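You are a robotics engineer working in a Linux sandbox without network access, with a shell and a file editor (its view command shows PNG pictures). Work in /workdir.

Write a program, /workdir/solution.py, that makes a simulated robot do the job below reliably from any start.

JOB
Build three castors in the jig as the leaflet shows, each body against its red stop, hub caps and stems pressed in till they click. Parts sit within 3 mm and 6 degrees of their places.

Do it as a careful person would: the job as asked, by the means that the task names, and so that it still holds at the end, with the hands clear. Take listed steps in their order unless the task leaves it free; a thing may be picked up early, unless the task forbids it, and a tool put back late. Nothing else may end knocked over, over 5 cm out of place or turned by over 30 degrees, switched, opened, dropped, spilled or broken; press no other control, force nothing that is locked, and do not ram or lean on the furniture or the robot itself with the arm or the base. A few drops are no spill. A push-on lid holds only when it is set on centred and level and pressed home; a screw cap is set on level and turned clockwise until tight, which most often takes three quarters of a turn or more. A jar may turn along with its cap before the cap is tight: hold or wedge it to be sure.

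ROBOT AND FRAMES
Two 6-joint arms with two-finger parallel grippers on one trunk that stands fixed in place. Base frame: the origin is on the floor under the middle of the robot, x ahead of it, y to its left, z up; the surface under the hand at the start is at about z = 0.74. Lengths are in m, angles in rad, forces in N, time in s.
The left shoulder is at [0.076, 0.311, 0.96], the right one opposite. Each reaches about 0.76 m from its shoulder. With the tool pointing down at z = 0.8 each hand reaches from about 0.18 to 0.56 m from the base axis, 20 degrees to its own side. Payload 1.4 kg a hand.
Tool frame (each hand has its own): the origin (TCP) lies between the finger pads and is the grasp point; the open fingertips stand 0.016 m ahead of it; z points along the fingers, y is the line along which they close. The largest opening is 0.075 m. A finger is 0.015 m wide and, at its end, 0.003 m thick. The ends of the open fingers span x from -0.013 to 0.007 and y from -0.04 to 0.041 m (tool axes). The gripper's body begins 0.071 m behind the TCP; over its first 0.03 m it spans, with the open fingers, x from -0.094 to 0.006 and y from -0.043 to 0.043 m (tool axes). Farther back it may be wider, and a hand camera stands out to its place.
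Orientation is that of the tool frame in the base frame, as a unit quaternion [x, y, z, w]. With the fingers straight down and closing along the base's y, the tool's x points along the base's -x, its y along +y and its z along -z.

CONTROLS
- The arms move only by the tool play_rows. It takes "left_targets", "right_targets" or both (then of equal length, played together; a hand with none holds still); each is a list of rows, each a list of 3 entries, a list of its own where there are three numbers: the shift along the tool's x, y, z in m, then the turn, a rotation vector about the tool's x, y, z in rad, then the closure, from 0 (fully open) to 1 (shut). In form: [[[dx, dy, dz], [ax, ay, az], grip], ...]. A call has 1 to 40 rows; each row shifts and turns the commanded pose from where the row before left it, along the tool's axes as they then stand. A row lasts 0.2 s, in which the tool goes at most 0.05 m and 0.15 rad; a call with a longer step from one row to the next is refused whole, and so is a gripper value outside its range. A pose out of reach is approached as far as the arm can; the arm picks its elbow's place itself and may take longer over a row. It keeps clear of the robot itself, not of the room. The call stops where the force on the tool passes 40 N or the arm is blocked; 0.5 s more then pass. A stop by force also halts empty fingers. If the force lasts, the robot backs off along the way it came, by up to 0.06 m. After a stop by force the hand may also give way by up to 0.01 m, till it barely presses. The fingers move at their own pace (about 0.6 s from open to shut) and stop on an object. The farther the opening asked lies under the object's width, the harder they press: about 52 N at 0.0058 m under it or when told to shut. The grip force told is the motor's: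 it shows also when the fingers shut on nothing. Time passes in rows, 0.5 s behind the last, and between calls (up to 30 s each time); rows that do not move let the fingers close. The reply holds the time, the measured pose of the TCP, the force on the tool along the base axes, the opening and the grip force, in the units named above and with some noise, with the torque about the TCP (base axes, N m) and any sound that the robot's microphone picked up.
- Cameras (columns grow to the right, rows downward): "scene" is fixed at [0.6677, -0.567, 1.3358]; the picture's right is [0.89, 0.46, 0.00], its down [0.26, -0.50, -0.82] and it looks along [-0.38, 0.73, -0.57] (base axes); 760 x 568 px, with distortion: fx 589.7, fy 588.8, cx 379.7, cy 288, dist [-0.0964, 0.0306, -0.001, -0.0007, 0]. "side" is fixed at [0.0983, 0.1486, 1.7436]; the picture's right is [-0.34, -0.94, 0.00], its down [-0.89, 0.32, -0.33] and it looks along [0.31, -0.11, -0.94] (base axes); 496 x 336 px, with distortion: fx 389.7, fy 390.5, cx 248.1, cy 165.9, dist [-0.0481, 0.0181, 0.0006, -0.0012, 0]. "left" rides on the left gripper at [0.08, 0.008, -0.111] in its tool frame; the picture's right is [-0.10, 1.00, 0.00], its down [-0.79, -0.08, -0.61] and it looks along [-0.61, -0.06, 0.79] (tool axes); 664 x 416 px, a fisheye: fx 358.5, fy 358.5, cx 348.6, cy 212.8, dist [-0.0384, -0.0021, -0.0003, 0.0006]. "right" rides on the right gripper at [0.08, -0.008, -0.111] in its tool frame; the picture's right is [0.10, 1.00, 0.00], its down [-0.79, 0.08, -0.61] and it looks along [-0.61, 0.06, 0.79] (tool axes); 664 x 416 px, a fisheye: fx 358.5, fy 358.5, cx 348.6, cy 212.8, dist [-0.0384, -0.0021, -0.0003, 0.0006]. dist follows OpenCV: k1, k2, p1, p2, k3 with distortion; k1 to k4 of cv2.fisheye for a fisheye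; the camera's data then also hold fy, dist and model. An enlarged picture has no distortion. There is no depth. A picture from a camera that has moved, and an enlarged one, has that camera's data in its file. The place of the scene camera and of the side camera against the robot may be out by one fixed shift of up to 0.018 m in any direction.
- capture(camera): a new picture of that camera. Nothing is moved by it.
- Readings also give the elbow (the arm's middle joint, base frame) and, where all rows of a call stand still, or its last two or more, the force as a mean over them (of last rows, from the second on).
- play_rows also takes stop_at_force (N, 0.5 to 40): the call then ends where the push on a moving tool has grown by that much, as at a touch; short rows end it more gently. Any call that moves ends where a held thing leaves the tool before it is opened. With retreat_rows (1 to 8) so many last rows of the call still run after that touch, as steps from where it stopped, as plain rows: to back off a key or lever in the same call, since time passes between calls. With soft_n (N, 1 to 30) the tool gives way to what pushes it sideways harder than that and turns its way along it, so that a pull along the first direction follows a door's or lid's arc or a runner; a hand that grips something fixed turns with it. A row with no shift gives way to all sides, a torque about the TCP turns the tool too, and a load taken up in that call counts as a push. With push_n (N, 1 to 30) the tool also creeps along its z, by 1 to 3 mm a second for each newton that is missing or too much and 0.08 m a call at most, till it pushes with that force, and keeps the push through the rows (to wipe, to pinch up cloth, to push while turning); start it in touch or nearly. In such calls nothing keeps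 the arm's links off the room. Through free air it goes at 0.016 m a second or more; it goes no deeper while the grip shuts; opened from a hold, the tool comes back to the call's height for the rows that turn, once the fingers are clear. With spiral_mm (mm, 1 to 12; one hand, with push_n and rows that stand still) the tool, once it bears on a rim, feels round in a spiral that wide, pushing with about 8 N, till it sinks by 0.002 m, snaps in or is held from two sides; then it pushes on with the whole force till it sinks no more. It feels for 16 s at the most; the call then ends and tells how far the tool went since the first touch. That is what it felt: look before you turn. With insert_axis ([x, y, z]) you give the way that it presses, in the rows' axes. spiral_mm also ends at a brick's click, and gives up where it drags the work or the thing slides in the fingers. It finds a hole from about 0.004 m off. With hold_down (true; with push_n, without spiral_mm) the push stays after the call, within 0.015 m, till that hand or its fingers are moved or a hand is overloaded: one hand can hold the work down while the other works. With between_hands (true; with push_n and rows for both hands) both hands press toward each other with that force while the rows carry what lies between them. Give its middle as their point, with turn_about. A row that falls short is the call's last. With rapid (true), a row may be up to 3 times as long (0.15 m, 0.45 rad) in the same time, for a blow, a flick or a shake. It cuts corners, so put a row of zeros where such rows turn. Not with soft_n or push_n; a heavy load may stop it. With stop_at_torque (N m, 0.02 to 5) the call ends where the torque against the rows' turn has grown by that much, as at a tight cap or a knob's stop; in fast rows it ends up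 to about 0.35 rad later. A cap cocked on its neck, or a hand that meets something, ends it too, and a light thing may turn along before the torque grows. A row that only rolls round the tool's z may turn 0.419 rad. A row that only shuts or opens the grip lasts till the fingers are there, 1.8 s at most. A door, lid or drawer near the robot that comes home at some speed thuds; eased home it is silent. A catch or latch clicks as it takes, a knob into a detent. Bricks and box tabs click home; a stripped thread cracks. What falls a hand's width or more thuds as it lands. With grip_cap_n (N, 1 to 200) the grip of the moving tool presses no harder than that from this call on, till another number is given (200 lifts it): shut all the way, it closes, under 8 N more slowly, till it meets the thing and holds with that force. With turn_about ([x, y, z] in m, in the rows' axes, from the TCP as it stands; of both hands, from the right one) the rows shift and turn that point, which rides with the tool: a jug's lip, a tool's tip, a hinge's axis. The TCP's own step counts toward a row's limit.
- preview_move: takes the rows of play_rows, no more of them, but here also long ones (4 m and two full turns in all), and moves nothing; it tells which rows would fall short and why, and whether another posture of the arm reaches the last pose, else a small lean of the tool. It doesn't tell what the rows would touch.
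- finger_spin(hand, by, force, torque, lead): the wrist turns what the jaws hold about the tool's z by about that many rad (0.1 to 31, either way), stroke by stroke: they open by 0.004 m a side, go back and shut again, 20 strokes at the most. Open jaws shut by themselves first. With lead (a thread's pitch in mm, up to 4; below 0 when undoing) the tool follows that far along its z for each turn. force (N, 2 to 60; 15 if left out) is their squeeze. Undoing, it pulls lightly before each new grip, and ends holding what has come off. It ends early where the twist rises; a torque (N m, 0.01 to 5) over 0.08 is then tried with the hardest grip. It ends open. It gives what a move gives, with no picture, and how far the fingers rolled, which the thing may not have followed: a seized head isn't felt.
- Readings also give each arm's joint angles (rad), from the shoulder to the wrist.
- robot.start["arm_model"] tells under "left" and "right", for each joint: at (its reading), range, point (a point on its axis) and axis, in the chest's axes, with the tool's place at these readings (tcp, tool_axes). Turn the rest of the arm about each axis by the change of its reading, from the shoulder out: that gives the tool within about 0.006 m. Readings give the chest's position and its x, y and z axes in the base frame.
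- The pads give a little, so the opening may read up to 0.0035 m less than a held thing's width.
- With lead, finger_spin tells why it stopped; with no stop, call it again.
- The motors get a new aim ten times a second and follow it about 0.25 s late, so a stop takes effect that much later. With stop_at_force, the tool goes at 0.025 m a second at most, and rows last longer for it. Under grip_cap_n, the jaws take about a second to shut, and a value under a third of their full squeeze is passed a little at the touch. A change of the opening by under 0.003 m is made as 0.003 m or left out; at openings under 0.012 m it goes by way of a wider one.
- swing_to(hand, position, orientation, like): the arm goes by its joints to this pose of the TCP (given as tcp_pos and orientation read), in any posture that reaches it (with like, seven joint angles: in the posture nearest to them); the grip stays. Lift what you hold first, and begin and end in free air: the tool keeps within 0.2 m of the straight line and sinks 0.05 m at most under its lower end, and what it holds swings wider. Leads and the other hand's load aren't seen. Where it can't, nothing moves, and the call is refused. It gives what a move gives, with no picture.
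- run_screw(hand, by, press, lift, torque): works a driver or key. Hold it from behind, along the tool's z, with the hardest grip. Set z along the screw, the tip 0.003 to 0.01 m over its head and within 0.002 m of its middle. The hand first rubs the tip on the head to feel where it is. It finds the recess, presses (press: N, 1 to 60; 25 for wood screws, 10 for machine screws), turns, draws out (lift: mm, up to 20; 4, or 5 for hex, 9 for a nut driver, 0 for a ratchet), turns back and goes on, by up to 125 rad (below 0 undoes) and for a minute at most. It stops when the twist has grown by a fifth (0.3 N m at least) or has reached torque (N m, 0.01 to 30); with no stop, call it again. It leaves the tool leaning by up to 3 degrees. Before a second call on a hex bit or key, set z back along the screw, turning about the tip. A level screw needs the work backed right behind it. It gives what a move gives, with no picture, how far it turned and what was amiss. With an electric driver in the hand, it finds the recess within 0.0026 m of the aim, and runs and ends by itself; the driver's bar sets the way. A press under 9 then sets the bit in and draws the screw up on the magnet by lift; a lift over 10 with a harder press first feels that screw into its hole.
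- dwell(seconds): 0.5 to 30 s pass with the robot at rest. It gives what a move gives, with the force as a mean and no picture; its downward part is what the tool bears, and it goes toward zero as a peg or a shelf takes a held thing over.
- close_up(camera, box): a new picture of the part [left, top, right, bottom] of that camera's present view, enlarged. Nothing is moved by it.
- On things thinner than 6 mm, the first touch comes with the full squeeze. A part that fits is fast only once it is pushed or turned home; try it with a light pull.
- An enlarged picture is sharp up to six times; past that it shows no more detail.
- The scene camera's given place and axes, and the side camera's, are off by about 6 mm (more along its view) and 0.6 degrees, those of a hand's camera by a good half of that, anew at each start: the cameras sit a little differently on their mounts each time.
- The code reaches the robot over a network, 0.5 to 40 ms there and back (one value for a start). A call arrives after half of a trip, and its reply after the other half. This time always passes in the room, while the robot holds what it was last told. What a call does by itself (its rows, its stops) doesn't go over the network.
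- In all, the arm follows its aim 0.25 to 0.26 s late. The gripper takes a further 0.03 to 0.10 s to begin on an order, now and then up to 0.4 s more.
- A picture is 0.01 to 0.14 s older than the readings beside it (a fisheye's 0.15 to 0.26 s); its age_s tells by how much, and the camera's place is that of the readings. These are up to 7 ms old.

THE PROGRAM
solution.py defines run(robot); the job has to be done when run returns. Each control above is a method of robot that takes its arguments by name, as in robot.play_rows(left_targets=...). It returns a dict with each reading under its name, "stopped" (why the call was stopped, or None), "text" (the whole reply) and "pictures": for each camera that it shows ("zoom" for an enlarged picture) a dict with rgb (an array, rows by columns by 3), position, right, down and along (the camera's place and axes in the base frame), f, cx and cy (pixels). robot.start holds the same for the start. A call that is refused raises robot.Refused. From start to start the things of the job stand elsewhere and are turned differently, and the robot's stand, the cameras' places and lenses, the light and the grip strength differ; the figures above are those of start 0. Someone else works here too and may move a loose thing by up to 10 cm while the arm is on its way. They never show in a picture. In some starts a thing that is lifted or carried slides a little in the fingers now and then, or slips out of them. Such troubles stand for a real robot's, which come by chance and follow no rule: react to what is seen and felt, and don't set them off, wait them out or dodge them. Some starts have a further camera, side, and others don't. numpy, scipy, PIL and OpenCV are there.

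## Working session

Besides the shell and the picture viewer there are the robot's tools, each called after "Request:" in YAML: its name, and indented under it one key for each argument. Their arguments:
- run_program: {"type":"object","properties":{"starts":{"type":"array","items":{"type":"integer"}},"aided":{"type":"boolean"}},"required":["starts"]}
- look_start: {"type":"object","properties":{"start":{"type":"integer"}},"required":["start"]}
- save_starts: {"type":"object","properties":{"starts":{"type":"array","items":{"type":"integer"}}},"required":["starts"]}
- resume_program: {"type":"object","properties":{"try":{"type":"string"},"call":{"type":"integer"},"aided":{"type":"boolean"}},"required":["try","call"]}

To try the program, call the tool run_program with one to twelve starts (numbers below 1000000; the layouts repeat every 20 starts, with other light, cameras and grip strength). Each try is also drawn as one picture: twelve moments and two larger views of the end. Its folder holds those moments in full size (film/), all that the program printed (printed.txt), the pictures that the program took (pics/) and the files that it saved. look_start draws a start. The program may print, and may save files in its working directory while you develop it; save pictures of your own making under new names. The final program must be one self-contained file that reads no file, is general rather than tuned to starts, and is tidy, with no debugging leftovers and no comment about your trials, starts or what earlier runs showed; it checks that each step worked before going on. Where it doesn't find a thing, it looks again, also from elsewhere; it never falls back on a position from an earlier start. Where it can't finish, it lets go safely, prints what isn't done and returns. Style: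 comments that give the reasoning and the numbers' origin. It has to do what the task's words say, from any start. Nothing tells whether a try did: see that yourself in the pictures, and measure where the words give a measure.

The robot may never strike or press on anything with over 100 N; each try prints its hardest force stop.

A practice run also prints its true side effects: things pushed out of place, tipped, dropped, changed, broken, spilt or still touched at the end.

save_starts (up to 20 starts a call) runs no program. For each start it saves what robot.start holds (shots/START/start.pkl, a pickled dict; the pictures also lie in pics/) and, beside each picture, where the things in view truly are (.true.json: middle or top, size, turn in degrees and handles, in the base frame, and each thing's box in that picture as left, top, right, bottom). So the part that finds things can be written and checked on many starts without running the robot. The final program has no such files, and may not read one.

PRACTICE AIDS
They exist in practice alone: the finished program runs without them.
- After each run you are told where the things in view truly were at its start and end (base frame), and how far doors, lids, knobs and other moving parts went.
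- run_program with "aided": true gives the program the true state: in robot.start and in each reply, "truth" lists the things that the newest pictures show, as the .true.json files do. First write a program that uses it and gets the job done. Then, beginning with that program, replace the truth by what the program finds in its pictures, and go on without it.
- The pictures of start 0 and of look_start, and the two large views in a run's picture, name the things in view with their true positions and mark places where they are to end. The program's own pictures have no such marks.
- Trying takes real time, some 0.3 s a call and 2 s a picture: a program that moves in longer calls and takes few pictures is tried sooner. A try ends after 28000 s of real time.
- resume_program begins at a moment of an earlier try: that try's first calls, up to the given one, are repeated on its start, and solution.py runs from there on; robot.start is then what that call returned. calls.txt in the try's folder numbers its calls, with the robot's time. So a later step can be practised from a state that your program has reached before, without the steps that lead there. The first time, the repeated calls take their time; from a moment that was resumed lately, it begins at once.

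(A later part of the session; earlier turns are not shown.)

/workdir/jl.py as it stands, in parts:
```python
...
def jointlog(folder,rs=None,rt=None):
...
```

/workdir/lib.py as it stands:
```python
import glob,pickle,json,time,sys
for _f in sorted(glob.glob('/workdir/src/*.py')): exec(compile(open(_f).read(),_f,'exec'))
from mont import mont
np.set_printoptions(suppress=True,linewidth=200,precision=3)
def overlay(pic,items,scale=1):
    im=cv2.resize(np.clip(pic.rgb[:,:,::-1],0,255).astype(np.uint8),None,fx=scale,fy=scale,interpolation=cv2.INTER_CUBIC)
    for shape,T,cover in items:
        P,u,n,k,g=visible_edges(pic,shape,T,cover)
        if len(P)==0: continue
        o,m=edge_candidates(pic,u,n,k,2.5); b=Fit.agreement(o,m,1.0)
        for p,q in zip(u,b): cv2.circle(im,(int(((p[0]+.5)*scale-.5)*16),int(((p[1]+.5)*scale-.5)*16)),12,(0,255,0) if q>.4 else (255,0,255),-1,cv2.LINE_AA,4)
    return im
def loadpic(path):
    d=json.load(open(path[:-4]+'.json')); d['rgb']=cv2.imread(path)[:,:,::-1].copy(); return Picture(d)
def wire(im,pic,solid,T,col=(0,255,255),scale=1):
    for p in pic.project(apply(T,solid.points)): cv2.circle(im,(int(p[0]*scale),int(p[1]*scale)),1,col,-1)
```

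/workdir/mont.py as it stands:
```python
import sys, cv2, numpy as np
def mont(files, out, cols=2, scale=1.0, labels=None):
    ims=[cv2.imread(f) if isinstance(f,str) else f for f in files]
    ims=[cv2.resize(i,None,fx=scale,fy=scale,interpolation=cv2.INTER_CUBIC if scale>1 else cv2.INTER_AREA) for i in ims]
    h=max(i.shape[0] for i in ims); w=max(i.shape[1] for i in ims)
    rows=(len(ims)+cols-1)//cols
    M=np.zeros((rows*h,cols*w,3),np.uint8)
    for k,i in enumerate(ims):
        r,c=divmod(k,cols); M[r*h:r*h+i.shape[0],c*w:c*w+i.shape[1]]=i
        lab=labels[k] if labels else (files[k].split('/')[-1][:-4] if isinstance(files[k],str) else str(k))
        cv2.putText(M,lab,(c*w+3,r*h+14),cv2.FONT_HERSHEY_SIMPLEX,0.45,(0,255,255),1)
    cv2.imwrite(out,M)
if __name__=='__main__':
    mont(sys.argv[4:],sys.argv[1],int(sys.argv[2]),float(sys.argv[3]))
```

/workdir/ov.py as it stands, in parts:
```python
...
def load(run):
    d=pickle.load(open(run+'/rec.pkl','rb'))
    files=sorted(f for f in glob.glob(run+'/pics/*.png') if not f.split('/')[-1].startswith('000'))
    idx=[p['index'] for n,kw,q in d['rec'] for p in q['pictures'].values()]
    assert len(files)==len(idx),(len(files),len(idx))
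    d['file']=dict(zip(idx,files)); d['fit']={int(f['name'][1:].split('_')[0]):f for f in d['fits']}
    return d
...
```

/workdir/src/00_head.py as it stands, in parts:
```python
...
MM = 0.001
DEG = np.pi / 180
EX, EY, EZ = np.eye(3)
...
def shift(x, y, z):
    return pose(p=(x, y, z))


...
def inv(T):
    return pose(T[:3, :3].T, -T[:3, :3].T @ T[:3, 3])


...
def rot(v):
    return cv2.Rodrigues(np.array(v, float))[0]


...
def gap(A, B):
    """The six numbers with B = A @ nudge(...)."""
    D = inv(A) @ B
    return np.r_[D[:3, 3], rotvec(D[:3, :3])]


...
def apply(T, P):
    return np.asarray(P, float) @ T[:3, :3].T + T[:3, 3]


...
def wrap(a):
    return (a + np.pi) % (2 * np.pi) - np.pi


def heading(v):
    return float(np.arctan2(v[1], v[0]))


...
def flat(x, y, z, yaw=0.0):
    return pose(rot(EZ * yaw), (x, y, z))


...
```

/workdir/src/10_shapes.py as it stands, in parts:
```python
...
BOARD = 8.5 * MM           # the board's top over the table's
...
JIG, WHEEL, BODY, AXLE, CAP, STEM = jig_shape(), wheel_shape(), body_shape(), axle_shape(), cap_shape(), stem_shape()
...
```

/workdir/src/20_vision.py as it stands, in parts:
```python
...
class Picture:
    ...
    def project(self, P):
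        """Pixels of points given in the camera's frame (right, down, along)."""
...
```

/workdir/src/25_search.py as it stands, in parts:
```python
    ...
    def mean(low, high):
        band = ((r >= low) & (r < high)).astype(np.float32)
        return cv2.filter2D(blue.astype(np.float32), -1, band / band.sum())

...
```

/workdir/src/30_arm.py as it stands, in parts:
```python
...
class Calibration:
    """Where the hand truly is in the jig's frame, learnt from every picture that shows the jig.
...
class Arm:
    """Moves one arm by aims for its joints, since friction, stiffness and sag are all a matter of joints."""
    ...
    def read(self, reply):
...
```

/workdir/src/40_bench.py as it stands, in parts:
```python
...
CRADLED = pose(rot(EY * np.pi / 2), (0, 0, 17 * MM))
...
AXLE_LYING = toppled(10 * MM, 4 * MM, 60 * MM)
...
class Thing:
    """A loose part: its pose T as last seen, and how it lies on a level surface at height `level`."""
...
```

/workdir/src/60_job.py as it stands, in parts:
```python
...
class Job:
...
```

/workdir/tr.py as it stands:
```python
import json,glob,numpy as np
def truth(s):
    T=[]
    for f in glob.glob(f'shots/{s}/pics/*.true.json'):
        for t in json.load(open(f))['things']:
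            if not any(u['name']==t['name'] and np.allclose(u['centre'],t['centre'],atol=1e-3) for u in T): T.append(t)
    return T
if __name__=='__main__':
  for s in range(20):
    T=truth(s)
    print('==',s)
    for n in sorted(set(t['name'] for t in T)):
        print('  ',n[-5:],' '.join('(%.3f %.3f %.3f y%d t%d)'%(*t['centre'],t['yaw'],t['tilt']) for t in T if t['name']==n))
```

```bash
cd /workdir && grep -v ' jig o' runs/016_start0/log.txt | cut -c1-170 | head -90
```

```text
  1 left lag [ 0.87 -0.13  0.03  0.16 -1.44 -0.1 ]
  2 right lag [0. 0. 0. 0. 0. 0.]
  6    fingers o002_fingers n 232 share 0.82 moved [ 1.82  5.84 -4.98] [-0.34  0.02  0.15] [-5.58 -2.01  4.67  0.19 -3.06 -5.64]
 16    fingers o008_fingers n 232 share 0.91 moved [-2.84 -0.27  0.54] [ 0.27 -0.28  0.17] [-0.73 -1.18 -2.16  5.29  5.16  0.14]
 24 left bias [ 0.29 -0.46 -0.59  1.3  -1.01 -0.06] cal [  5.08  -1.79  -1.96  -1.05  -3.08 -12.26  -0.02 -26.18   4.93   1.11  31.28 -40.52   0.     0.16   0.16  -1.06  
 24 right bias [-0.58  1.31 -1.57  2.06  0.01  0.55] cal [ 12.94   4.15  -0.38  -0.38  -2.85  -8.68  -1.34 -22.09  14.66  10.5   13.98  50.11   0.     0.05   0.01  -2.58 
 24 direct axle [-164. -140.    0.] (np.float64(0.07983598192629776), 'left')
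 26    fit o015_axle n 82 share 0.78 moved [ 0.4  -0.83  0.  ] [-0.39  0.19 -0.02]
 27    fit o017_axle n 197 share 0.75 moved [0.09 0.68 0.82] [-0.32 -0.01 -0.07]
 29    fit o019_axle n 115 share 0.87 moved [0.37 0.38 2.1 ] [-0.6   0.28  0.01]
 29 pick miss [ 0.78  1.67 -0.78] [ 0.1  -0.19  0.04]
 31    fit o021_axle n 115 share 0.85 moved [0.14 0.22 2.14] [-0.48  0.24 -0.  ]
 31 pick miss [ 0.55  0.96 -0.33] [-0.07 -0.06  0.44]
 33 shut 0.01 33.90
 37    held o024_axle n 133 share 0.79 moved [ 0.7  -0.55  1.52] [-0.13 -0.02  0.  ]
 39    held o026_axle n 80 share 0.91 moved [ 0.02  0.02 -0.03] [ 0.07 -0.01 -0.  ]
 39 line up ahead 2.90 miss [ 1.75 -1.23  0.  ] askew 0.33
 41    held o028_axle n 80 share 0.90 moved [ 0.08 -0.11 -0.23] [ 0.12  0.09 -0.  ]
 41 line up ahead 3.04 miss [-0.31 -0.36  0.  ] askew 0.44
 42 tried 3.04 [ 0.69 -0.15 -3.45]
 42 home 0.24 [ 0.69 -0.15 -3.45]
 47    fit o031_axle n 199 share 0.73 moved [0.28 0.5  0.17] [0.01 0.18 0.  ]
 47 SEATED axle [0.28 0.5  0.17] [0.01 0.18 0.  ]
 47    fit o032_axle n 199 share 0.73 moved [0.31 0.48 0.13] [ 0.02  0.19 -0.  ]
 47    fit o033_axle n 199 share 0.73 moved [-0.01  0.01  0.13] [0.02 0.19 0.  ]
 47 direct wheel [-120.  190.    0.] (np.float64(0.21007408894369148), 'left')
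 49    fit o035_wheel n 128 share 0.64 moved [ 0.07  0.07 -0.11] [-0.19  0.17 -0.01]
 50    fit o037_wheel n 283 share 0.59 moved [-0.83  0.63  1.41] [0.41 0.18 0.13]
 52    fit o039_wheel n 159 share 0.67 moved [ 1.55 -0.42  0.69] [ 0.46  0.03 -0.02]
 52 pick miss [ 0.34 -0.19  0.02] [ 0.13 -0.19 -0.13]
 54 shut 0.05 30.20
 58    held o042_wheel n 257 share 0.60 moved [-0.63  0.02  0.62] [-0.36  0.37  0.01]
 58    fit o043_axle n 138 share 0.74 moved [ 0.07 -0.35 -0.18] [-0.08  0.13 -0.01]
 58 bearer [ 0.37  0.14 10.02] -0.01
 60    held o045_wheel n 144 share 0.65 moved [ 0.08  0.03 -0.03] [ 0.03 -0.08 -0.  ]
 60 line up ahead 3.27 miss [-0.33  1.62  0.  ] askew 0.13
 62    held o047_wheel n 144 share 0.67 moved [-0.01  0.02  0.08] [-0.02 -0.03  0.  ]
 62 line up ahead 0.71 miss [0.6  0.71 0.  ] askew 0.14
 63 tried 6.92 [-0.07  0.28 -1.91]
 64 home -3.37 [-0.09  0.19 -2.08]
 69    fit o050_wheel n 210 share 0.58 moved [0.34 0.28 0.07] [ 0.26 -0.08  0.  ]
 69 SEATED wheel [0.34 0.28 0.07] [ 0.26 -0.08  0.  ]
 69    fit o051_wheel n 210 share 0.58 moved [0.36 0.24 0.03] [ 0.19 -0.08  0.01]
 69    fit o052_axle n 99 share 0.74 moved [-0.24  0.38  0.15] [-0.    0.06  0.  ]
 69 direct body [-100. -200.    0.] (np.float64(1.280021528424249), 'right')
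 72    fit o054_body n 134 share 0.90 moved [-0.46 -0.34 -0.42] [ 0.03 -0.07 -0.45]
 73    fit o056_body n 327 share 0.71 moved [-0.93 -1.31  0.92] [-0.16  0.38  0.37]
 75    fit o058_body n 193 share 0.60 moved [ 1.09  3.45 -0.38] [ 0.8  -0.02 -0.48]
 75 pick miss [2.13 1.33 0.95] [ 0.18 -1.16  0.23]
 77    fit o060_body n 193 share 0.57 moved [ 0.55 -0.03 -0.69] [ 0.85 -0.07 -0.17]
 77 pick miss [0.79 0.88 0.54] [ 0.18 -1.54  0.42]
 79 shut 0.04 35.70
 83    held o063_body n 300 share 0.63 moved [0.13 0.47 0.12] [-0.05  0.35  0.62]
 83    fit o064_axle n 64 share 0.76 moved [-0.08 -0.75  0.06] [ 0.09 -0.17 -0.  ]
 83 bearer [ 0.05 -0.24 10.26] -0.01
 85    held o066_body n 178 share 0.59 moved [-0.45 -0.86  0.49] [-0.68 -0.5  -0.1 ]
 85 line up ahead -2.56 miss [1.61 1.98 0.  ] askew 1.57
 87    held o068_body n 178 share 0.65 moved [-0.08 -0.06  0.03] [-0.    0.05  0.1 ]
 87 line up ahead -0.10 miss [ 2.61 -0.27  0.  ] askew 0.51
 89    held o070_body n 178 share 0.63 moved [ 0.05  0.   -0.  ] [ 0.02 -0.05 -0.07]
 89 line up ahead -0.18 miss [1.74 2.02 0.  ] askew 1.09
 91    held o072_body n 178 share 0.60 moved [ 0.03  0.05 -0.02] [ 0.01 -0.04 -0.01]
 91 line up ahead -2.23 miss [1.59 2.18 0.  ] askew 1.52
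 93    held o074_body n 178 share 0.61 moved [-0.01 -0.01  0.  ] [0.01 0.01 0.  ]
 93 line up ahead 0.37 miss [1.87 2.69 0.  ] askew 2.17
 95    held o076_body n 178 share 0.63 moved [-0.01 -0.01  0.01] [-0.   -0.02  0.01]
 95 line up ahead -1.85 miss [1.15 0.52 0.  ] askew 0.90
 97    held o078_body n 178 share 0.55 moved [ 0.02  0.07 -0.02] [ 0.04  0.03 -0.02]
 97 line up ahead -5.59 miss [1.06 2.23 0.  ] askew 1.48
 99    held o080_body n 178 share 0.61 moved [-0.01 -0.04  0.02] [ 0.01 -0.03  0.01]
 99 line up ahead -1.03 miss [1.14 1.93 0.  ] askew 1.79
101    held o082_body n 178 share 0.62 moved [-0.01 -0.03  0.01] [0. 0. 0.]
101 line up ahead 0.56 miss [0.62 1.27 0.  ] askew 2.15
103    held o084_body n 178 share 0.68 moved [-0.06 -0.04  0.01] [0.   0.02 0.07]
103 line up ahead 4.54 miss [1.58 0.9  0.  ] askew 2.30
105    held o086_body n 178 share 0.64 moved [-0.    0.03 -0.  ] [ 0.01 -0.01 -0.  ]
105 line up ahead 2.01 miss [-1.38 -2.37  0.  ] askew 2.43
107    held o088_body n 178 share 0.64 moved [ 0.02 -0.    0.07] [ 0.2  -0.13 -0.01]
107 line up ahead -0.07 miss [ 3.19 -0.71  0.  ] askew 2.21
107 Traceback (most recent call last):
  File "solution.py", line 1587, in run
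    try: main(r)
         ~~~~^^^
  File "solution.py", line 1605, in main
    for t in (ax[0],wh[0],bo[0],wh[2],ca[0],st[0]): job.bring(t,1)
                                                    ~~~~~~~~~^^^^^
  File "solution.py", line 1538, in bring
    return self.fit_part(thing, nest, way)
           ~~~~~~~~~~~~~^^^^^^^^^^^^^^^^^^
  File "solution.py", line 1488, in fit_part
```

```bash
cd /workdir && cat jl.py; python3 jl.py runs/016_start0 right 78 107 | cut -c1-200; grep ' jig o' runs/016_start0/log.txt | sed -n '28,48p' | cut -c1-120; python3 ov.py runs/016_start0 3 520 66 68 70 78 86 88
```

```text
exec(open('/workdir/lib.py').read())
def jointlog(folder,rs=None,rt=None):
    d=pickle.load(open(folder+'/rec.pkl','rb'))
    class R: pass
    r=R(); r.start=d['start']; A={s:Arm(r,s) for s in('left','right')}; cmd={s:A[s].linkage.forward(A[s].angles)[0] for s in A}
    out=[]; s='left'
    for i,(name,kw,q) in enumerate(d['rec'],1):
        if name=='swing_to':
            s=kw['hand']; cmd[s]=inv(A[s].chest)@pose(Rotation.from_quat(kw['orientation']).as_matrix(),kw['position']); A[s].read(q)
        if name in('play_rows','dwell'):
            if name=='play_rows': s='left' if 'left_targets' in kw else 'right'
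            a=A[s]; before=a.angles; aim0=a.linkage.inverse(cmd[s]); path=[aim0]
            for row in kw.get(s+'_targets',[]): cmd[s]=cmd[s]@nudge(np.r_[row[0] if rs is None else np.round(row[0],rs),row[1] if rt is None else np.round(row[1],rt)]); path.append(a.linkage.inverse(cmd[s]))
            a.read(q)
            T,axes,points=a.linkage.forward(a.angles); J=np.hstack([np.cross(axes,T[:3,3]-points),axes])
            tau=J@np.r_[q[s+'_force'],q[s+'_ft_torque']]
            out.append(dict(i=i,s=s,n=len(path)-1,aim0=aim0,aim=path[-1],before=before,q=a.angles,tau=tau,t=q['time_s'],path=path,name=name,reply=q))
    return out
if __name__=='__main__':
    lo,hi=int(sys.argv[2]),int(sys.argv[3])
    np.set_printoptions(precision=1,formatter={'float':lambda x:'%5.1f'%x})
    for o in jointlog(sys.argv[1]):
        if lo<=o['i']<=hi: print(o['i'],o['s'][0],'%2d'%o['n'],'da',(o['aim']-o['aim0'])*1e3,'dq',(o['q']-o['before'])*1e3,'lag',(o['aim']-o['q'])*1e3,*(['F',-o['tau']/STIFFNESS*1e3] if len(sys.argv)>4 else []))
 62    jig o046_jig n 126 share 0.80 moved [0.9  0.68 0.41] [-0.14  0.17  0.13]
 68    jig o048_jig n 160 share 0.86 moved [ 0.18 -0.89  0.67] [-0.13 -0.   -0.11]
 69    jig o049_jig n 235 share 0.70 moved [ 0.34 -0.13  0.13] [-0.12  0.22  0.08]
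 72    jig o053_jig n 163 share 0.73 moved [-2.19  2.79  2.68] [ 0.13 -0.29  0.22]
 73    jig o055_jig n 159 share 0.76 moved [ 0.56  1.04 -0.26] [ 0.05 -0.17 -0.  ]
 75    jig o057_jig n 0 share 0.00 moved [0. 0. 0.] [0. 0. 0.]
 77    jig o059_jig n 0 share 0.00 moved [0. 0. 0.] [0. 0. 0.]
 82    jig o061_jig n 59 share 0.84 moved [-0.89  1.63 -0.19] [0.09 0.01 0.09]
 83    jig o062_jig n 122 share 0.80 moved [-0.35  0.27  0.04] [0.06 0.42 0.05]
 85    jig o065_jig n 78 share 0.80 moved [-0.65  1.75  0.81] [0.14 0.25 0.22]
 87    jig o067_jig n 69 share 0.79 moved [1.52 0.04 1.16] [0.27 0.28 0.09]
 89    jig o069_jig n 71 share 0.80 moved [1.19 0.1  0.3 ] [0.18 0.33 0.04]
 91    jig o071_jig n 70 share 0.81 moved [1.15 0.34 0.23] [0.17 0.33 0.07]
 93    jig o073_jig n 67 share 0.82 moved [1.17 0.65 0.49] [0.19 0.32 0.08]
 95    jig o075_jig n 72 share 0.80 moved [1.57 0.16 0.97] [0.22 0.29 0.04]
 97    jig o077_jig n 71 share 0.77 moved [1.47 0.48 0.79] [0.23 0.3  0.08]
 99    jig o079_jig n 71 share 0.82 moved [0.76 1.06 0.61] [0.16 0.35 0.15]
101    jig o081_jig n 75 share 0.81 moved [0.53 2.14 1.54] [0.26 0.27 0.18]
103    jig o083_jig n 72 share 0.79 moved [1.38 2.33 1.48] [0.25 0.22 0.14]
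105    jig o085_jig n 65 share 0.33 moved [ 3.3   0.72 -5.82] [-0.12  0.72 -0.12]
107    jig o087_jig n 70 share 0.77 moved [2.72 0.64 1.61] [ 0.28  0.24 -0.04]Traceback (most recent call last):
  File "/workdir/jl.py", line 20, in <module>
    lo,hi=int(sys.argv[2]),int(sys.argv[3])
          ~~~^^^^^^^^^^^^^
ValueError: invalid literal for int() with base 10: 'right'
```

View /workdir/tmp/ov.png

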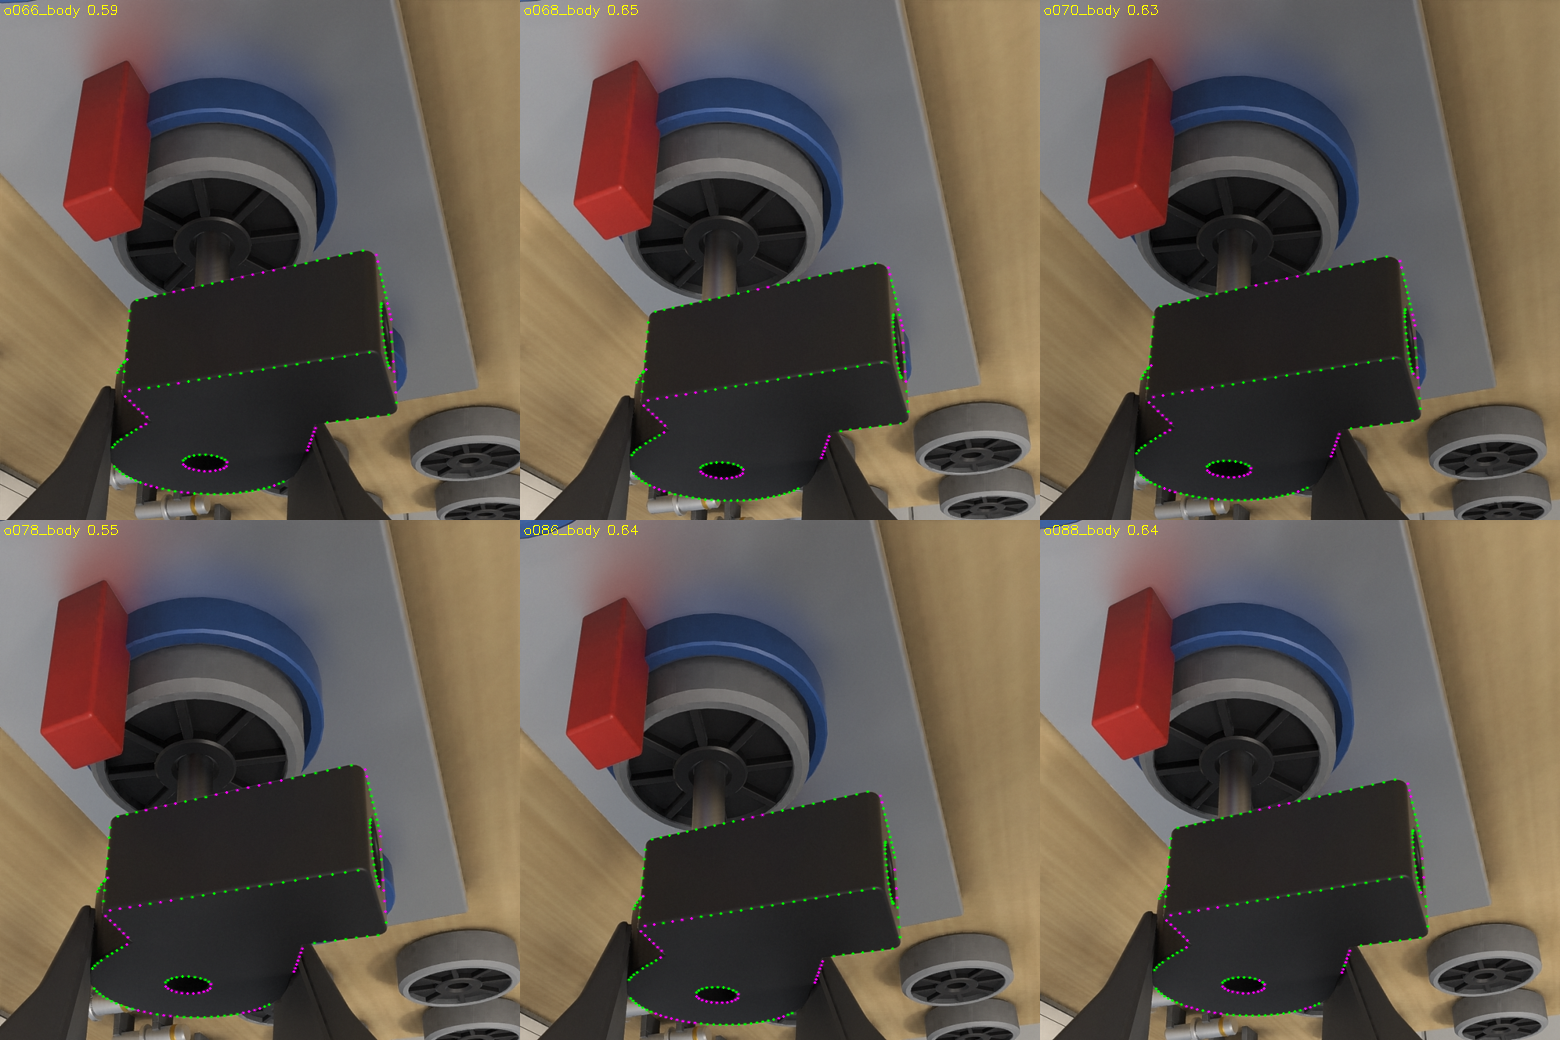

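```bash
cd /workdir && python3 jl.py runs/016_start0 70 107 | cut -c1-200; python3 - <<'E'
exec(open('/workdir/jl.py').read().split("if __name__")[0])
for o in jointlog('runs/016_start0'):
    if o['i'] in (74,81,84,86,96): print(o['i'],o['q'],o['reply']['right_tcp_pos'],o['reply']['right_force'])
E
```

```text
70 l 17 da [580.3 -613.4 303.7 457.0  98.8 427.5] dq [577.7 -618.6 292.9 454.4  94.5 415.9] lag [  3.1 -15.2   7.6   5.2   4.4  10.9]
71 r 23 da [832.1 248.5 515.5 -1274.3 236.2 358.5] dq [825.2 233.6 515.7 -1272.9 238.1 360.0] lag [  3.1   6.3   7.1  -3.9   4.3   6.5]
74 r 11 da [  6.2  95.3  40.1 -138.5 -18.7 -17.2] dq [  4.9  91.3  42.4 -132.8  -9.1 -11.0] lag [  4.5  10.4   4.8  -9.6  -5.4   0.3]
76 r 12 da [ -3.1   3.0 -10.5  14.9  -0.0   0.0] dq [  0.1   5.4 -13.0  11.9  -4.0   2.0] lag [  1.3   8.0   7.3  -6.6  -1.4  -1.7]
78 r  3 da [  0.0   0.0   0.0   0.0   0.0   0.0] dq [  0.2   1.9   0.3  -2.8   0.1  -2.0] lag [  1.1   6.2   7.0  -3.8  -1.5   0.3]
79 r  3 da [  0.0   0.0   0.0   0.0   0.0   0.0] dq [  0.2   0.1  -0.1  -0.1   0.1  -0.0] lag [  1.0   6.1   7.1  -3.7  -1.5   0.3]
80 r  9 da [ -0.4 -90.5 -38.7 108.1   0.5   0.6] dq [  0.1 -66.4 -23.4 101.2  -0.0   2.0] lag [  0.5 -18.0  -8.3   3.1  -1.1  -1.1]
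81 r 33 da [194.3 690.8 -1510.8 784.0 -98.4 -171.1] dq [189.3 664.0 -1515.7 792.6 -89.5 -163.9] lag [  5.6   8.7  -3.4  -5.5  -9.9  -8.3]
84 r 15 da [ 11.1  16.7  49.8 -50.8 -44.9 -68.5] dq [ 15.7  39.4  24.6 -41.4 -55.8 -73.1] lag [  0.9 -14.0  21.7 -14.8   1.0  -3.8]
86 r 11 da [-10.6 -18.2  11.3 -15.2  26.3  13.0] dq [ -6.0 -21.4  36.5 -30.5  16.3   2.9] lag [ -3.7 -10.7  -3.4   0.4  11.0   6.3]
88 r 16 da [ -2.6  30.1 -21.5  16.9  -5.7   0.0] dq [ -2.6  17.4 -34.8  31.0  -0.4   5.1] lag [ -3.8   1.9   9.9 -13.7   5.8   1.1]
90 r 19 da [  0.9  26.7 -51.6  36.1  -0.5  -0.1] dq [ -0.0  20.6 -34.9  23.4   0.0  -0.0] lag [ -2.9   8.0  -6.8  -1.0   5.3   1.1]
92 r 22 da [  1.6  16.9 -51.0  36.5  -0.0  -0.0] dq [  0.0  26.7 -67.4  52.4   0.0  -0.0] lag [ -1.3  -1.7   9.6 -16.8   5.3   1.1]
94 r 19 da [ -4.1 -66.3 108.2 -85.3   8.2 -11.6] dq [ -1.9 -35.0  83.0 -70.4   7.0  -5.0] lag [ -3.5 -33.1  34.8 -31.7   6.5  -5.5]
96 r 18 da [ -0.6  49.9 -61.9  46.4  -1.1  -0.1] dq [ -1.7  13.2 -13.7  11.0   0.1  -0.1] lag [ -2.4   3.6 -13.5   3.7   5.2  -5.5]
98 r 23 da [  3.6  22.2 -51.0  38.9   0.1   0.0] dq [  1.4  22.0 -62.9  48.4   1.8   0.1] lag [ -0.2   3.8  -1.5  -5.8   3.5  -5.6]
100 r 23 da [  2.3   3.3 -54.2  34.9  -0.0   0.1] dq [  1.5  29.8 -69.9  44.3   0.4  -0.1] lag [  0.6 -22.7  14.2 -15.2   3.0  -5.4]
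102 r 24 da [  1.9  24.4 -52.1  31.5   0.1   0.1] dq [ -0.0  15.8 -47.2  32.8   2.0  -2.0] lag [  2.5 -14.1   9.3 -16.5   1.1  -3.3]
104 r 25 da [ -2.4  18.2 -35.2  17.0  -0.1  -0.1] dq [ -0.1  29.1 -42.7  15.3  -0.0  -0.0] lag [  0.1 -25.0  16.8 -14.8   1.1  -3.4]
106 r 16 da [ -2.9 -34.0  69.2 -34.1  -0.0   0.0] dq [  0.2 -31.3  64.3 -32.4   0.1  -1.0] lag [ -3.0 -27.7  21.8 -16.5   1.0  -2.3]
74 [ 0.621  0.482  2.21  -0.077  0.229  0.347] [0.3617, -0.0556, 0.7718] [0.4, 0.2, 1.0]
81 [0.811 1.087 0.658 0.826 0.136 0.185] [0.4619, 0.1439, 0.8744] [-3.3, -4.4, -0.9]
84 [0.827 1.126 0.682 0.784 0.08  0.112] [0.4592, 0.1459, 0.8464] [2.8, 1.8, 0.5]
86 [0.821 1.105 0.719 0.754 0.096 0.115] [0.4606, 0.146, 0.8492] [4.5, 4.3, -0.1]
96 [0.815 1.148 0.651 0.801 0.103 0.115] [0.4623, 0.144, 0.8433] [1.7, 3.1, 0.8]
```

```bash
cd /workdir && python3 - <<'E'
exec(open('/workdir/jl.py').read().split("if __name__")[0])
d=pickle.load(open('runs/016_start0/rec.pkl','rb'))
class R: pass
r=R(); r.start=d['start']; A=Arm(r,'right'); L=A.linkage
print('crook',L.crook,L.upper,L.fore,L.link,L.offset,L.low,L.high)
rows=[]
for run in ('012','013','014','015','016'):
    try: J=jointlog(f'runs/{run}_start0')
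    except Exception as e: print(run,e); continue
    for o in J:
        if np.abs(o['q']-o['before']).max()>0.004: rows.append((o['q'][2]+L.crook,*(o['aim']-o['q'])*1e3))
rows=np.array(rows)
for lo,hi in zip(np.arange(0.3,2.6,0.2),np.arange(0.5,2.8,0.2)):
    s=(rows[:,0]>=lo)&(rows[:,0]<hi)
    if s.any(): print('%.1f'%lo,s.sum(),np.sqrt((rows[s,1:]**2).mean(0)).round(1),np.abs(rows[s,1:]).max(0).round(0))
E
```

```text
crook -0.24006584091530314 0.2640238436202306 0.2522498761149349 0.07396573102679888 [ 0.044 -0.     0.166] [-2.583 -1.536  0.035 -1.536 -1.536 -2.059] [3.019 2.059 3.054 1.536 1.536 2.059]
0.3 21 [ 2.5 11.9 13.4 11.   5.6  4.3] [ 6. 33. 35. 32. 11.  8.]
0.5 14 [ 2.6 11.1  9.2  8.   5.2  4.5] [ 4. 20. 19. 14. 10.  8.]
0.7 43 [ 2.7 11.5  8.2  7.3  5.4  4.6] [ 6. 20. 19. 15. 11. 11.]
0.9 77 [ 2.1 10.7  7.9  6.   4.2  4.1] [ 7. 25. 21. 14. 10. 11.]
1.1 212 [1.5 7.1 8.4 8.6 3.6 2.8] [ 5. 23. 23. 23. 12.  7.]
1.3 109 [ 2.6  9.8 15.1 16.5  5.6  4.3] [ 7. 22. 33. 34. 17. 11.]
1.5 37 [ 2.4  9.9 11.4 14.1  5.7  2.7] [ 5. 21. 21. 24. 12.  9.]
1.7 29 [ 2.6  6.9 18.5 24.2  5.9  3.5] [ 6. 18. 26. 31. 13.  6.]
1.9 15 [ 2.7 11.8  6.5  6.4  3.4  3.3] [ 5. 18.  9. 12.  6.  6.]
```

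```bash
cd /workdir && python3 - <<'E'
exec(open('lib.py').read())
from tr import truth
J=pickle.load(open('tmp/jigs.pkl','rb'))
print(type(J), type(J[0]))
for s in range(20):
    T=J[s]
    print(s, (T[:3,3]*1e3).round(0) if isinstance(T,np.ndarray) and T.shape==(4,4) else T, '%.0f'%(heading(T[:3,0])/DEG) if isinstance(T,np.ndarray) and T.shape==(4,4) else '')
print(truth(1)[:3])
E
```

```text
Traceback (most recent call last):
  File "<stdin>", line 4, in <module>
KeyError: 0
```

```bash
cd /workdir && python3 - <<'E'
exec(open('lib.py').read())
from tr import truth
J=pickle.load(open('tmp/jigs.pkl','rb'))
k=list(J)[:5]; print(k,len(J)); print(J[k[0]])
print(truth(1)[:2]); print([t for t in truth(1) if 'axle' in t['name']])
E
```

```text
[(0, 'scene'), (0, 'side'), (0, 'left'), (0, 'right'), (1, 'scene')] 80
(array([[ 0.885,  0.465, -0.028,  0.145],
       [ 0.24 , -0.506, -0.828,  0.081],
       [-0.399,  0.726, -0.56 ,  0.934],
       [ 0.   ,  0.   ,  0.   ,  1.   ]]), 0.8825151854336709, 248)
[{'name': 'castor axle', 'centre': [0.319, 0.018, 0.78], 'size': [0.02, 0.02, 0.063], 'yaw': 30.0, 'tilt': 0, 'foot_top_z': [0.749, 0.812], 'box': [267, 189, 274, 195]}, {'name': 'castor wheel', 'centre': [0.35, 0.415, 0.757], 'size': [0.05, 0.05, 0.017], 'yaw': -90.0, 'tilt': 0, 'foot_top_z': [0.749, 0.766], 'box': [139, 193, 155, 209]}]
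[{'name': 'castor axle', 'centre': [0.319, 0.018, 0.78], 'size': [0.02, 0.02, 0.063], 'yaw': 30.0, 'tilt': 0, 'foot_top_z': [0.749, 0.812], 'box': [267, 189, 274, 195]}, {'name': 'castor axle', 'centre': [0.323, -0.185, 0.772], 'size': [0.02, 0.02, 0.063], 'yaw': 119.0, 'tilt': 0, 'foot_top_z': [0.74, 0.803], 'box': [328, 179, 336, 186]}, {'name': 'castor axle', 'centre': [0.547, -0.214, 0.747], 'size': [0.02, 0.02, 0.063], 'yaw': -178.0, 'tilt': 96, 'foot_top_z': [0.732, 0.762], 'box': [317, 114, 336, 118]}]
```

```bash
cd /workdir && cat > world.py <<'E'
exec(open('/workdir/lib.py').read())
from tr import truth
_J=pickle.load(open('/workdir/tmp/jigs.pkl','rb'))
class FakeRobot:
    def __init__(s,n): s.start=pickle.load(open(f'/workdir/shots/{n}/start.pkl','rb'))
def jig_pose(s):
    st=FakeRobot(s).start; p=Picture(st['pictures']['scene']); T=p.read_pose@_J[(s,'scene')][0]
    G=flat(*T[:2,3],0.749,heading(T[:3,0]))
    stems=[t for t in truth(s) if 'stem' in t['name']]
    q=[apply(inv(G),t['centre']) for t in stems]; k=int(np.argmax([x[1] for x in q])); t=stems[k]
    yaw=np.radians(t['yaw']+90); y=min((151,206,261),key=lambda y:abs(y*MM-q[k][1]))
    return flat(*(np.array(t['centre'])-rot(EZ*yaw)@[0.122,y*MM,0])[:2],t['centre'][2]-0.017,yaw),G
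if __name__=='__main__':
    for s in range(20):
        G,H=jig_pose(s); print(s,(G[:3,3]*1e3).round(0),'%.0f'%(heading(G[:3,0])/DEG),(gap(G,H)[:2]*1e3).round(0),'%.1f'%(gap(G,H)[5]/DEG))
        for n in('axle','wheel','body','cap','stem'):
            print('    ',n,' '.join('(%.0f %.0f %.0f y%.0f%s)'%(*apply(inv(G),t['centre'])*1e3,wrap(np.radians(t['yaw']+90)-heading(G[:3,0]))/DEG,' LY' if t['tilt']>20 else '') for t in truth(s) if n in t['name']))
E
python3 world.py | awk '/^[0-9]/ || /axle|body/' | cut -c1-120; python3 world.py | grep -E 'cap|stem' | sort | uniq -c | sort -rn | head -20
```

```text
0 [470. 145. 749.] 0 [-9. -4.] -0.1
     axle (-164 -140 31 y-54) (-163 -292 31 y-85) (58 -298 31 y36)
     body (-110 -207 9 y0 LY) (-20 -207 9 y0 LY) (70 -207 9 y0 LY)
1 [470. 145. 749.] 0 [-9. -7.] -0.0
     axle (-151 -127 31 y120) (-147 -330 23 y-151) (77 -359 -2 y-88 LY)
     body (-110 -207 9 y0 LY) (-20 -207 9 y0 LY) (70 -207 9 y0 LY)
2 [399. 215. 749.] 0 [ 6. -6.] -0.3
     axle (-100 -305 31 y-49) (167 -228 31 y-92) (74 -364 -2 y91 LY)
     body (-110 -206 9 y0 LY) (-20 -206 9 y0 LY) (70 -206 9 y0 LY)
3 [399. 215. 749.] 0 [-16. -10.] -0.4
     axle (95 -363 -2 y85 LY) (-144 -298 31 y-156) (115 -289 31 y-38)
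     body (-110 -206 9 y0 LY) (-20 -206 9 y0 LY) (70 -206 9 y0 LY)
4 [399. 270. 749.] 0 [ 47. -71.] 34.1
     axle (-77 -361 31 y-136) (-55 -327 31 y88) (105 -364 31 y41)
     body (-110 -261 9 y0 LY) (-20 -261 9 y0 LY) (70 -261 9 y0 LY)
5 [434. 361. 749.] 0 [ 6. -9.] 1.2
     axle (-91 -466 -2 y-92 LY) (-133 -408 31 y43) (-154 -256 31 y-5)
     body (-110 -317 9 y0 LY) (-20 -317 9 y0 LY) (70 -317 9 y0 LY)
6 [434. 251. 749.] 0 [  8. -11.] -1.3
     axle (-158 -285 31 y102) (-40 -280 31 y0) (-74 -356 -2 y85 LY)
     body (-110 -207 9 y0 LY) (-20 -207 9 y0 LY) (70 -207 9 y0 LY)
7 [434. 180. 749.] 0 [ 8. 12.] -0.1
     axle (-83 -302 31 y-109) (101 -277 31 y-132) (-148 -356 -2 y76 LY)
     body (-110 -207 9 y0 LY) (-20 -207 9 y0 LY) (70 -207 9 y0 LY)
8 [434. 109. 749.] 0 [ 8. 11.] -0.7
     axle (-110 -279 31 y0) (-157 -76 31 y118) (-75 -305 31 y-171)
     body (-110 -206 9 y0 LY) (-20 -206 9 y0 LY) (70 -206 9 y0 LY)
9 [434. 180. 749.] 0 [-1. -1.] -0.6
     axle (-147 -300 31 y11) (101 -302 31 y-57) (156 -236 31 y25)
     body (-110 -207 9 y0 LY) (-20 -207 9 y0 LY) (70 -207 9 y0 LY)
10 [470. 145. 749.] 0 [ 18. -17.] 0.0
     axle (-132 -125 31 y8) (-156 -299 31 y21) (-104 -303 31 y-138)
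     body (-110 -207 9 y0 LY) (-20 -207 9 y0 LY) (70 -207 9 y0 LY)
11 [434. 180. 749.] 0 [ -2. -11.] 1.0
     axle (-168 -163 31 y76) (98 -285 31 y-72) (-153 -119 31 y-65)
     body (-110 -207 9 y0 LY) (-20 -207 9 y0 LY) (70 -207 9 y0 LY)
12 [470. 145. 749.] 0 [  4. -17.] 0.3
     axle (-137 -277 31 y-134) (79 -310 31 y-118) (-128 -126 31 y162)
     body (-110 -207 9 y0 LY) (-20 -207 9 y0 LY) (70 -207 9 y0 LY)
13 [399. 145. 749.] 0 [13. -7.] 0.2
     axle (-32 -303 31 y-94) (118 -310 31 y-119) (170 -241 31 y-17)
     body (-110 -207 9 y0 LY) (-20 -207 9 y0 LY) (70 -207 9 y0 LY)
14 [430. 134. 749.] 45 [ 0. 11.] 0.3
     axle (113 -280 31 y53) (-166 -70 31 y169) (-164 -281 31 y28)
     body (-110 -206 9 y0 LY) (-20 -206 9 y0 LY) (70 -206 9 y0 LY)
15 [399. 145. 749.] 0 [-11.   4.] -0.2
     axle (106 -277 31 y-164) (-91 -291 31 y63) (-166 -115 31 y-96)
     body (-110 -207 9 y0 LY) (-20 -207 9 y0 LY) (70 -207 9 y0 LY)
16 [399. 215. 749.] 0 [-13.   7.] -0.4
     axle (-101 -354 -2 y93 LY) (124 -306 31 y24) (73 -301 31 y-61)
     body (-110 -206 9 y0 LY) (-20 -206 9 y0 LY) (70 -206 9 y0 LY)
17 [399. 215. 749.] 0 [ 24. -13.] -1.0
     axle (-163 -249 31 y171) (98 -353 -2 y-109 LY) (-142 -305 31 y151)
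     body (-110 -206 9 y0 LY) (-20 -206 9 y0 LY) (70 -206 9 y0 LY)
18 [434. 180. 749.] 0 [ 13. -11.] -0.4
     axle (-163 -118 31 y32) (-140 -297 31 y-23) (151 -267 31 y123)
     body (-110 -207 9 y0 LY) (-20 -207 9 y0 LY) (70 -207 9 y0 LY)
19 [399. 286. 749.] 0 [-6. -3.] 0.1
     axle (-66 -311 31 y123) (-105 -366 -2 y101 LY) (30 -280 31 y0)
     body (-110 -207 9 y0 LY) (-20 -207 9 y0 LY) (70 -207 9 y0 LY)
     18      stem (122 261 17 y0 LY) (122 206 17 y0 LY)
     12      cap (130 45 6 y0) (130 -15 6 y0)
      5      cap (130 46 6 y0) (130 -14 6 y0)
      1      stem (122 206 17 y0 LY) (122 151 17 y0 LY)
      1      stem (122 151 17 y0 LY) (122 96 17 y0 LY)
      1      cap (130 45 6 y0) (130 -14 6 y0)
      1      cap (130 -9 6 y0) (130 -69 6 y0)
      1      cap (130 -65 6 y0) (130 -125 6 y0)
```

```bash
cd /workdir && cat > world.py <<'E'
exec(open('/workdir/lib.py').read())
from tr import truth
class FakeRobot:
    def __init__(s,n): s.start=pickle.load(open(f'/workdir/shots/{n}/start.pkl','rb'))
def jig_pose(s):
    b=[t for t in truth(s%20) if 'body' in t['name']]; yaw=np.radians(b[0]['yaw']+90)
    return flat(*(np.mean([t['centre'] for t in b],0)-rot(EZ*yaw)@[-0.02,-0.207,0])[:2],0.749,yaw)
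def true_things(s):
    G=jig_pose(s); out=[]
    for t in truth(s%20):
        p=apply(inv(G),t['centre']); yaw=np.radians(t['yaw'])-heading(G[:3,0])
        if 'axle' in t['name']:
            if t['tilt']>20: out.append(Thing(AXLE,flat(*p[:2],-BOARD,yaw+LYAW)@shift(-0.0313,0,0),AXLE_LYING))
            else: out.append(Thing(AXLE,flat(*p[:2],0 if p[2]>0.027 else -BOARD)))
        if 'wheel' in t['name']: out.append(Thing(WHEEL,flat(*p[:2],0 if p[2]>0.004 else -BOARD)))
        if 'body' in t['name']: out.append(Thing(BODY,flat(p[0]+0.01,p[1]+0.007,0)))
    out+=[Thing(CAP,flat(0.13,y*MM,0)) for y in(45,-15,-75)]+[Thing(STEM,flat(0.099,y*MM,0),CRADLED) for y in(151,206,261)]
    return out
LYAW=0
def world(s):
    job=Job(FakeRobot(s)); G=jig_pose(s)
    for arm in job.arms: arm.calibration=Calibration(arm.linkage,inv(G)@arm.chest,arm.calibration.mount)
    job.bench.things=true_things(s)
    return job
E
python3 - <<'E'
exec(open('/workdir/world.py').read())
ims=[]
for s in (1,2,5,7,16,17):
    job=world(s); G=jig_pose(s)
    pic=Picture(job.robot.start['pictures']['scene'])
    t=[t for t in job.bench.things if t.lie is AXLE_LYING][0]
    T=inv(pic.read_pose)@G@t.T
    im=overlay(pic,[(AXLE,T,[])],4); u=pic.project(apply(T,(0,0,0.03)))*4
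    x,y=(u-200).astype(int).clip(0); ims.append(im[y:y+400,x:x+400])
    print(s,[ (np.round(t.T[:3,3]*1e3).tolist()) for t in job.bench.things if t.shape is WHEEL])
mont(ims,'/workdir/tmp/ov.png',3)
E
```

```text
1 [[-120.0, 270.0, 0.0], [-139.0, 115.0, 0.0], [-40.0, 270.0, 0.0], [-40.0, 190.0, 0.0], [52.0, 300.0, 0.0], [40.0, 190.0, 0.0]]
2 [[-120.0, 270.0, 0.0], [-130.0, 130.0, 0.0], [179.0, 301.0, 0.0], [-40.0, 190.0, 0.0], [13.0, 295.0, 0.0], [40.0, 190.0, 0.0]]
5 [[-120.0, 270.0, 0.0], [-120.0, 155.0, 0.0], [-40.0, 270.0, 0.0], [-40.0, 190.0, 0.0], [40.0, 270.0, 0.0], [193.0, 290.0, 0.0]]
7 [[-120.0, 270.0, 0.0], [-120.0, 190.0, 0.0], [-40.0, 270.0, 0.0], [-40.0, 190.0, 0.0], [40.0, 270.0, 0.0], [40.0, 190.0, 0.0]]
16 [[-120.0, 270.0, 0.0], [-120.0, 190.0, 0.0], [-40.0, 270.0, 0.0], [-40.0, 190.0, 0.0], [40.0, 270.0, 0.0], [40.0, 190.0, 0.0]]
17 [[-120.0, 270.0, 0.0], [-120.0, 190.0, 0.0], [-40.0, 270.0, 0.0], [-40.0, 190.0, 0.0], [40.0, 270.0, 0.0], [40.0, 190.0, 0.0]]
```

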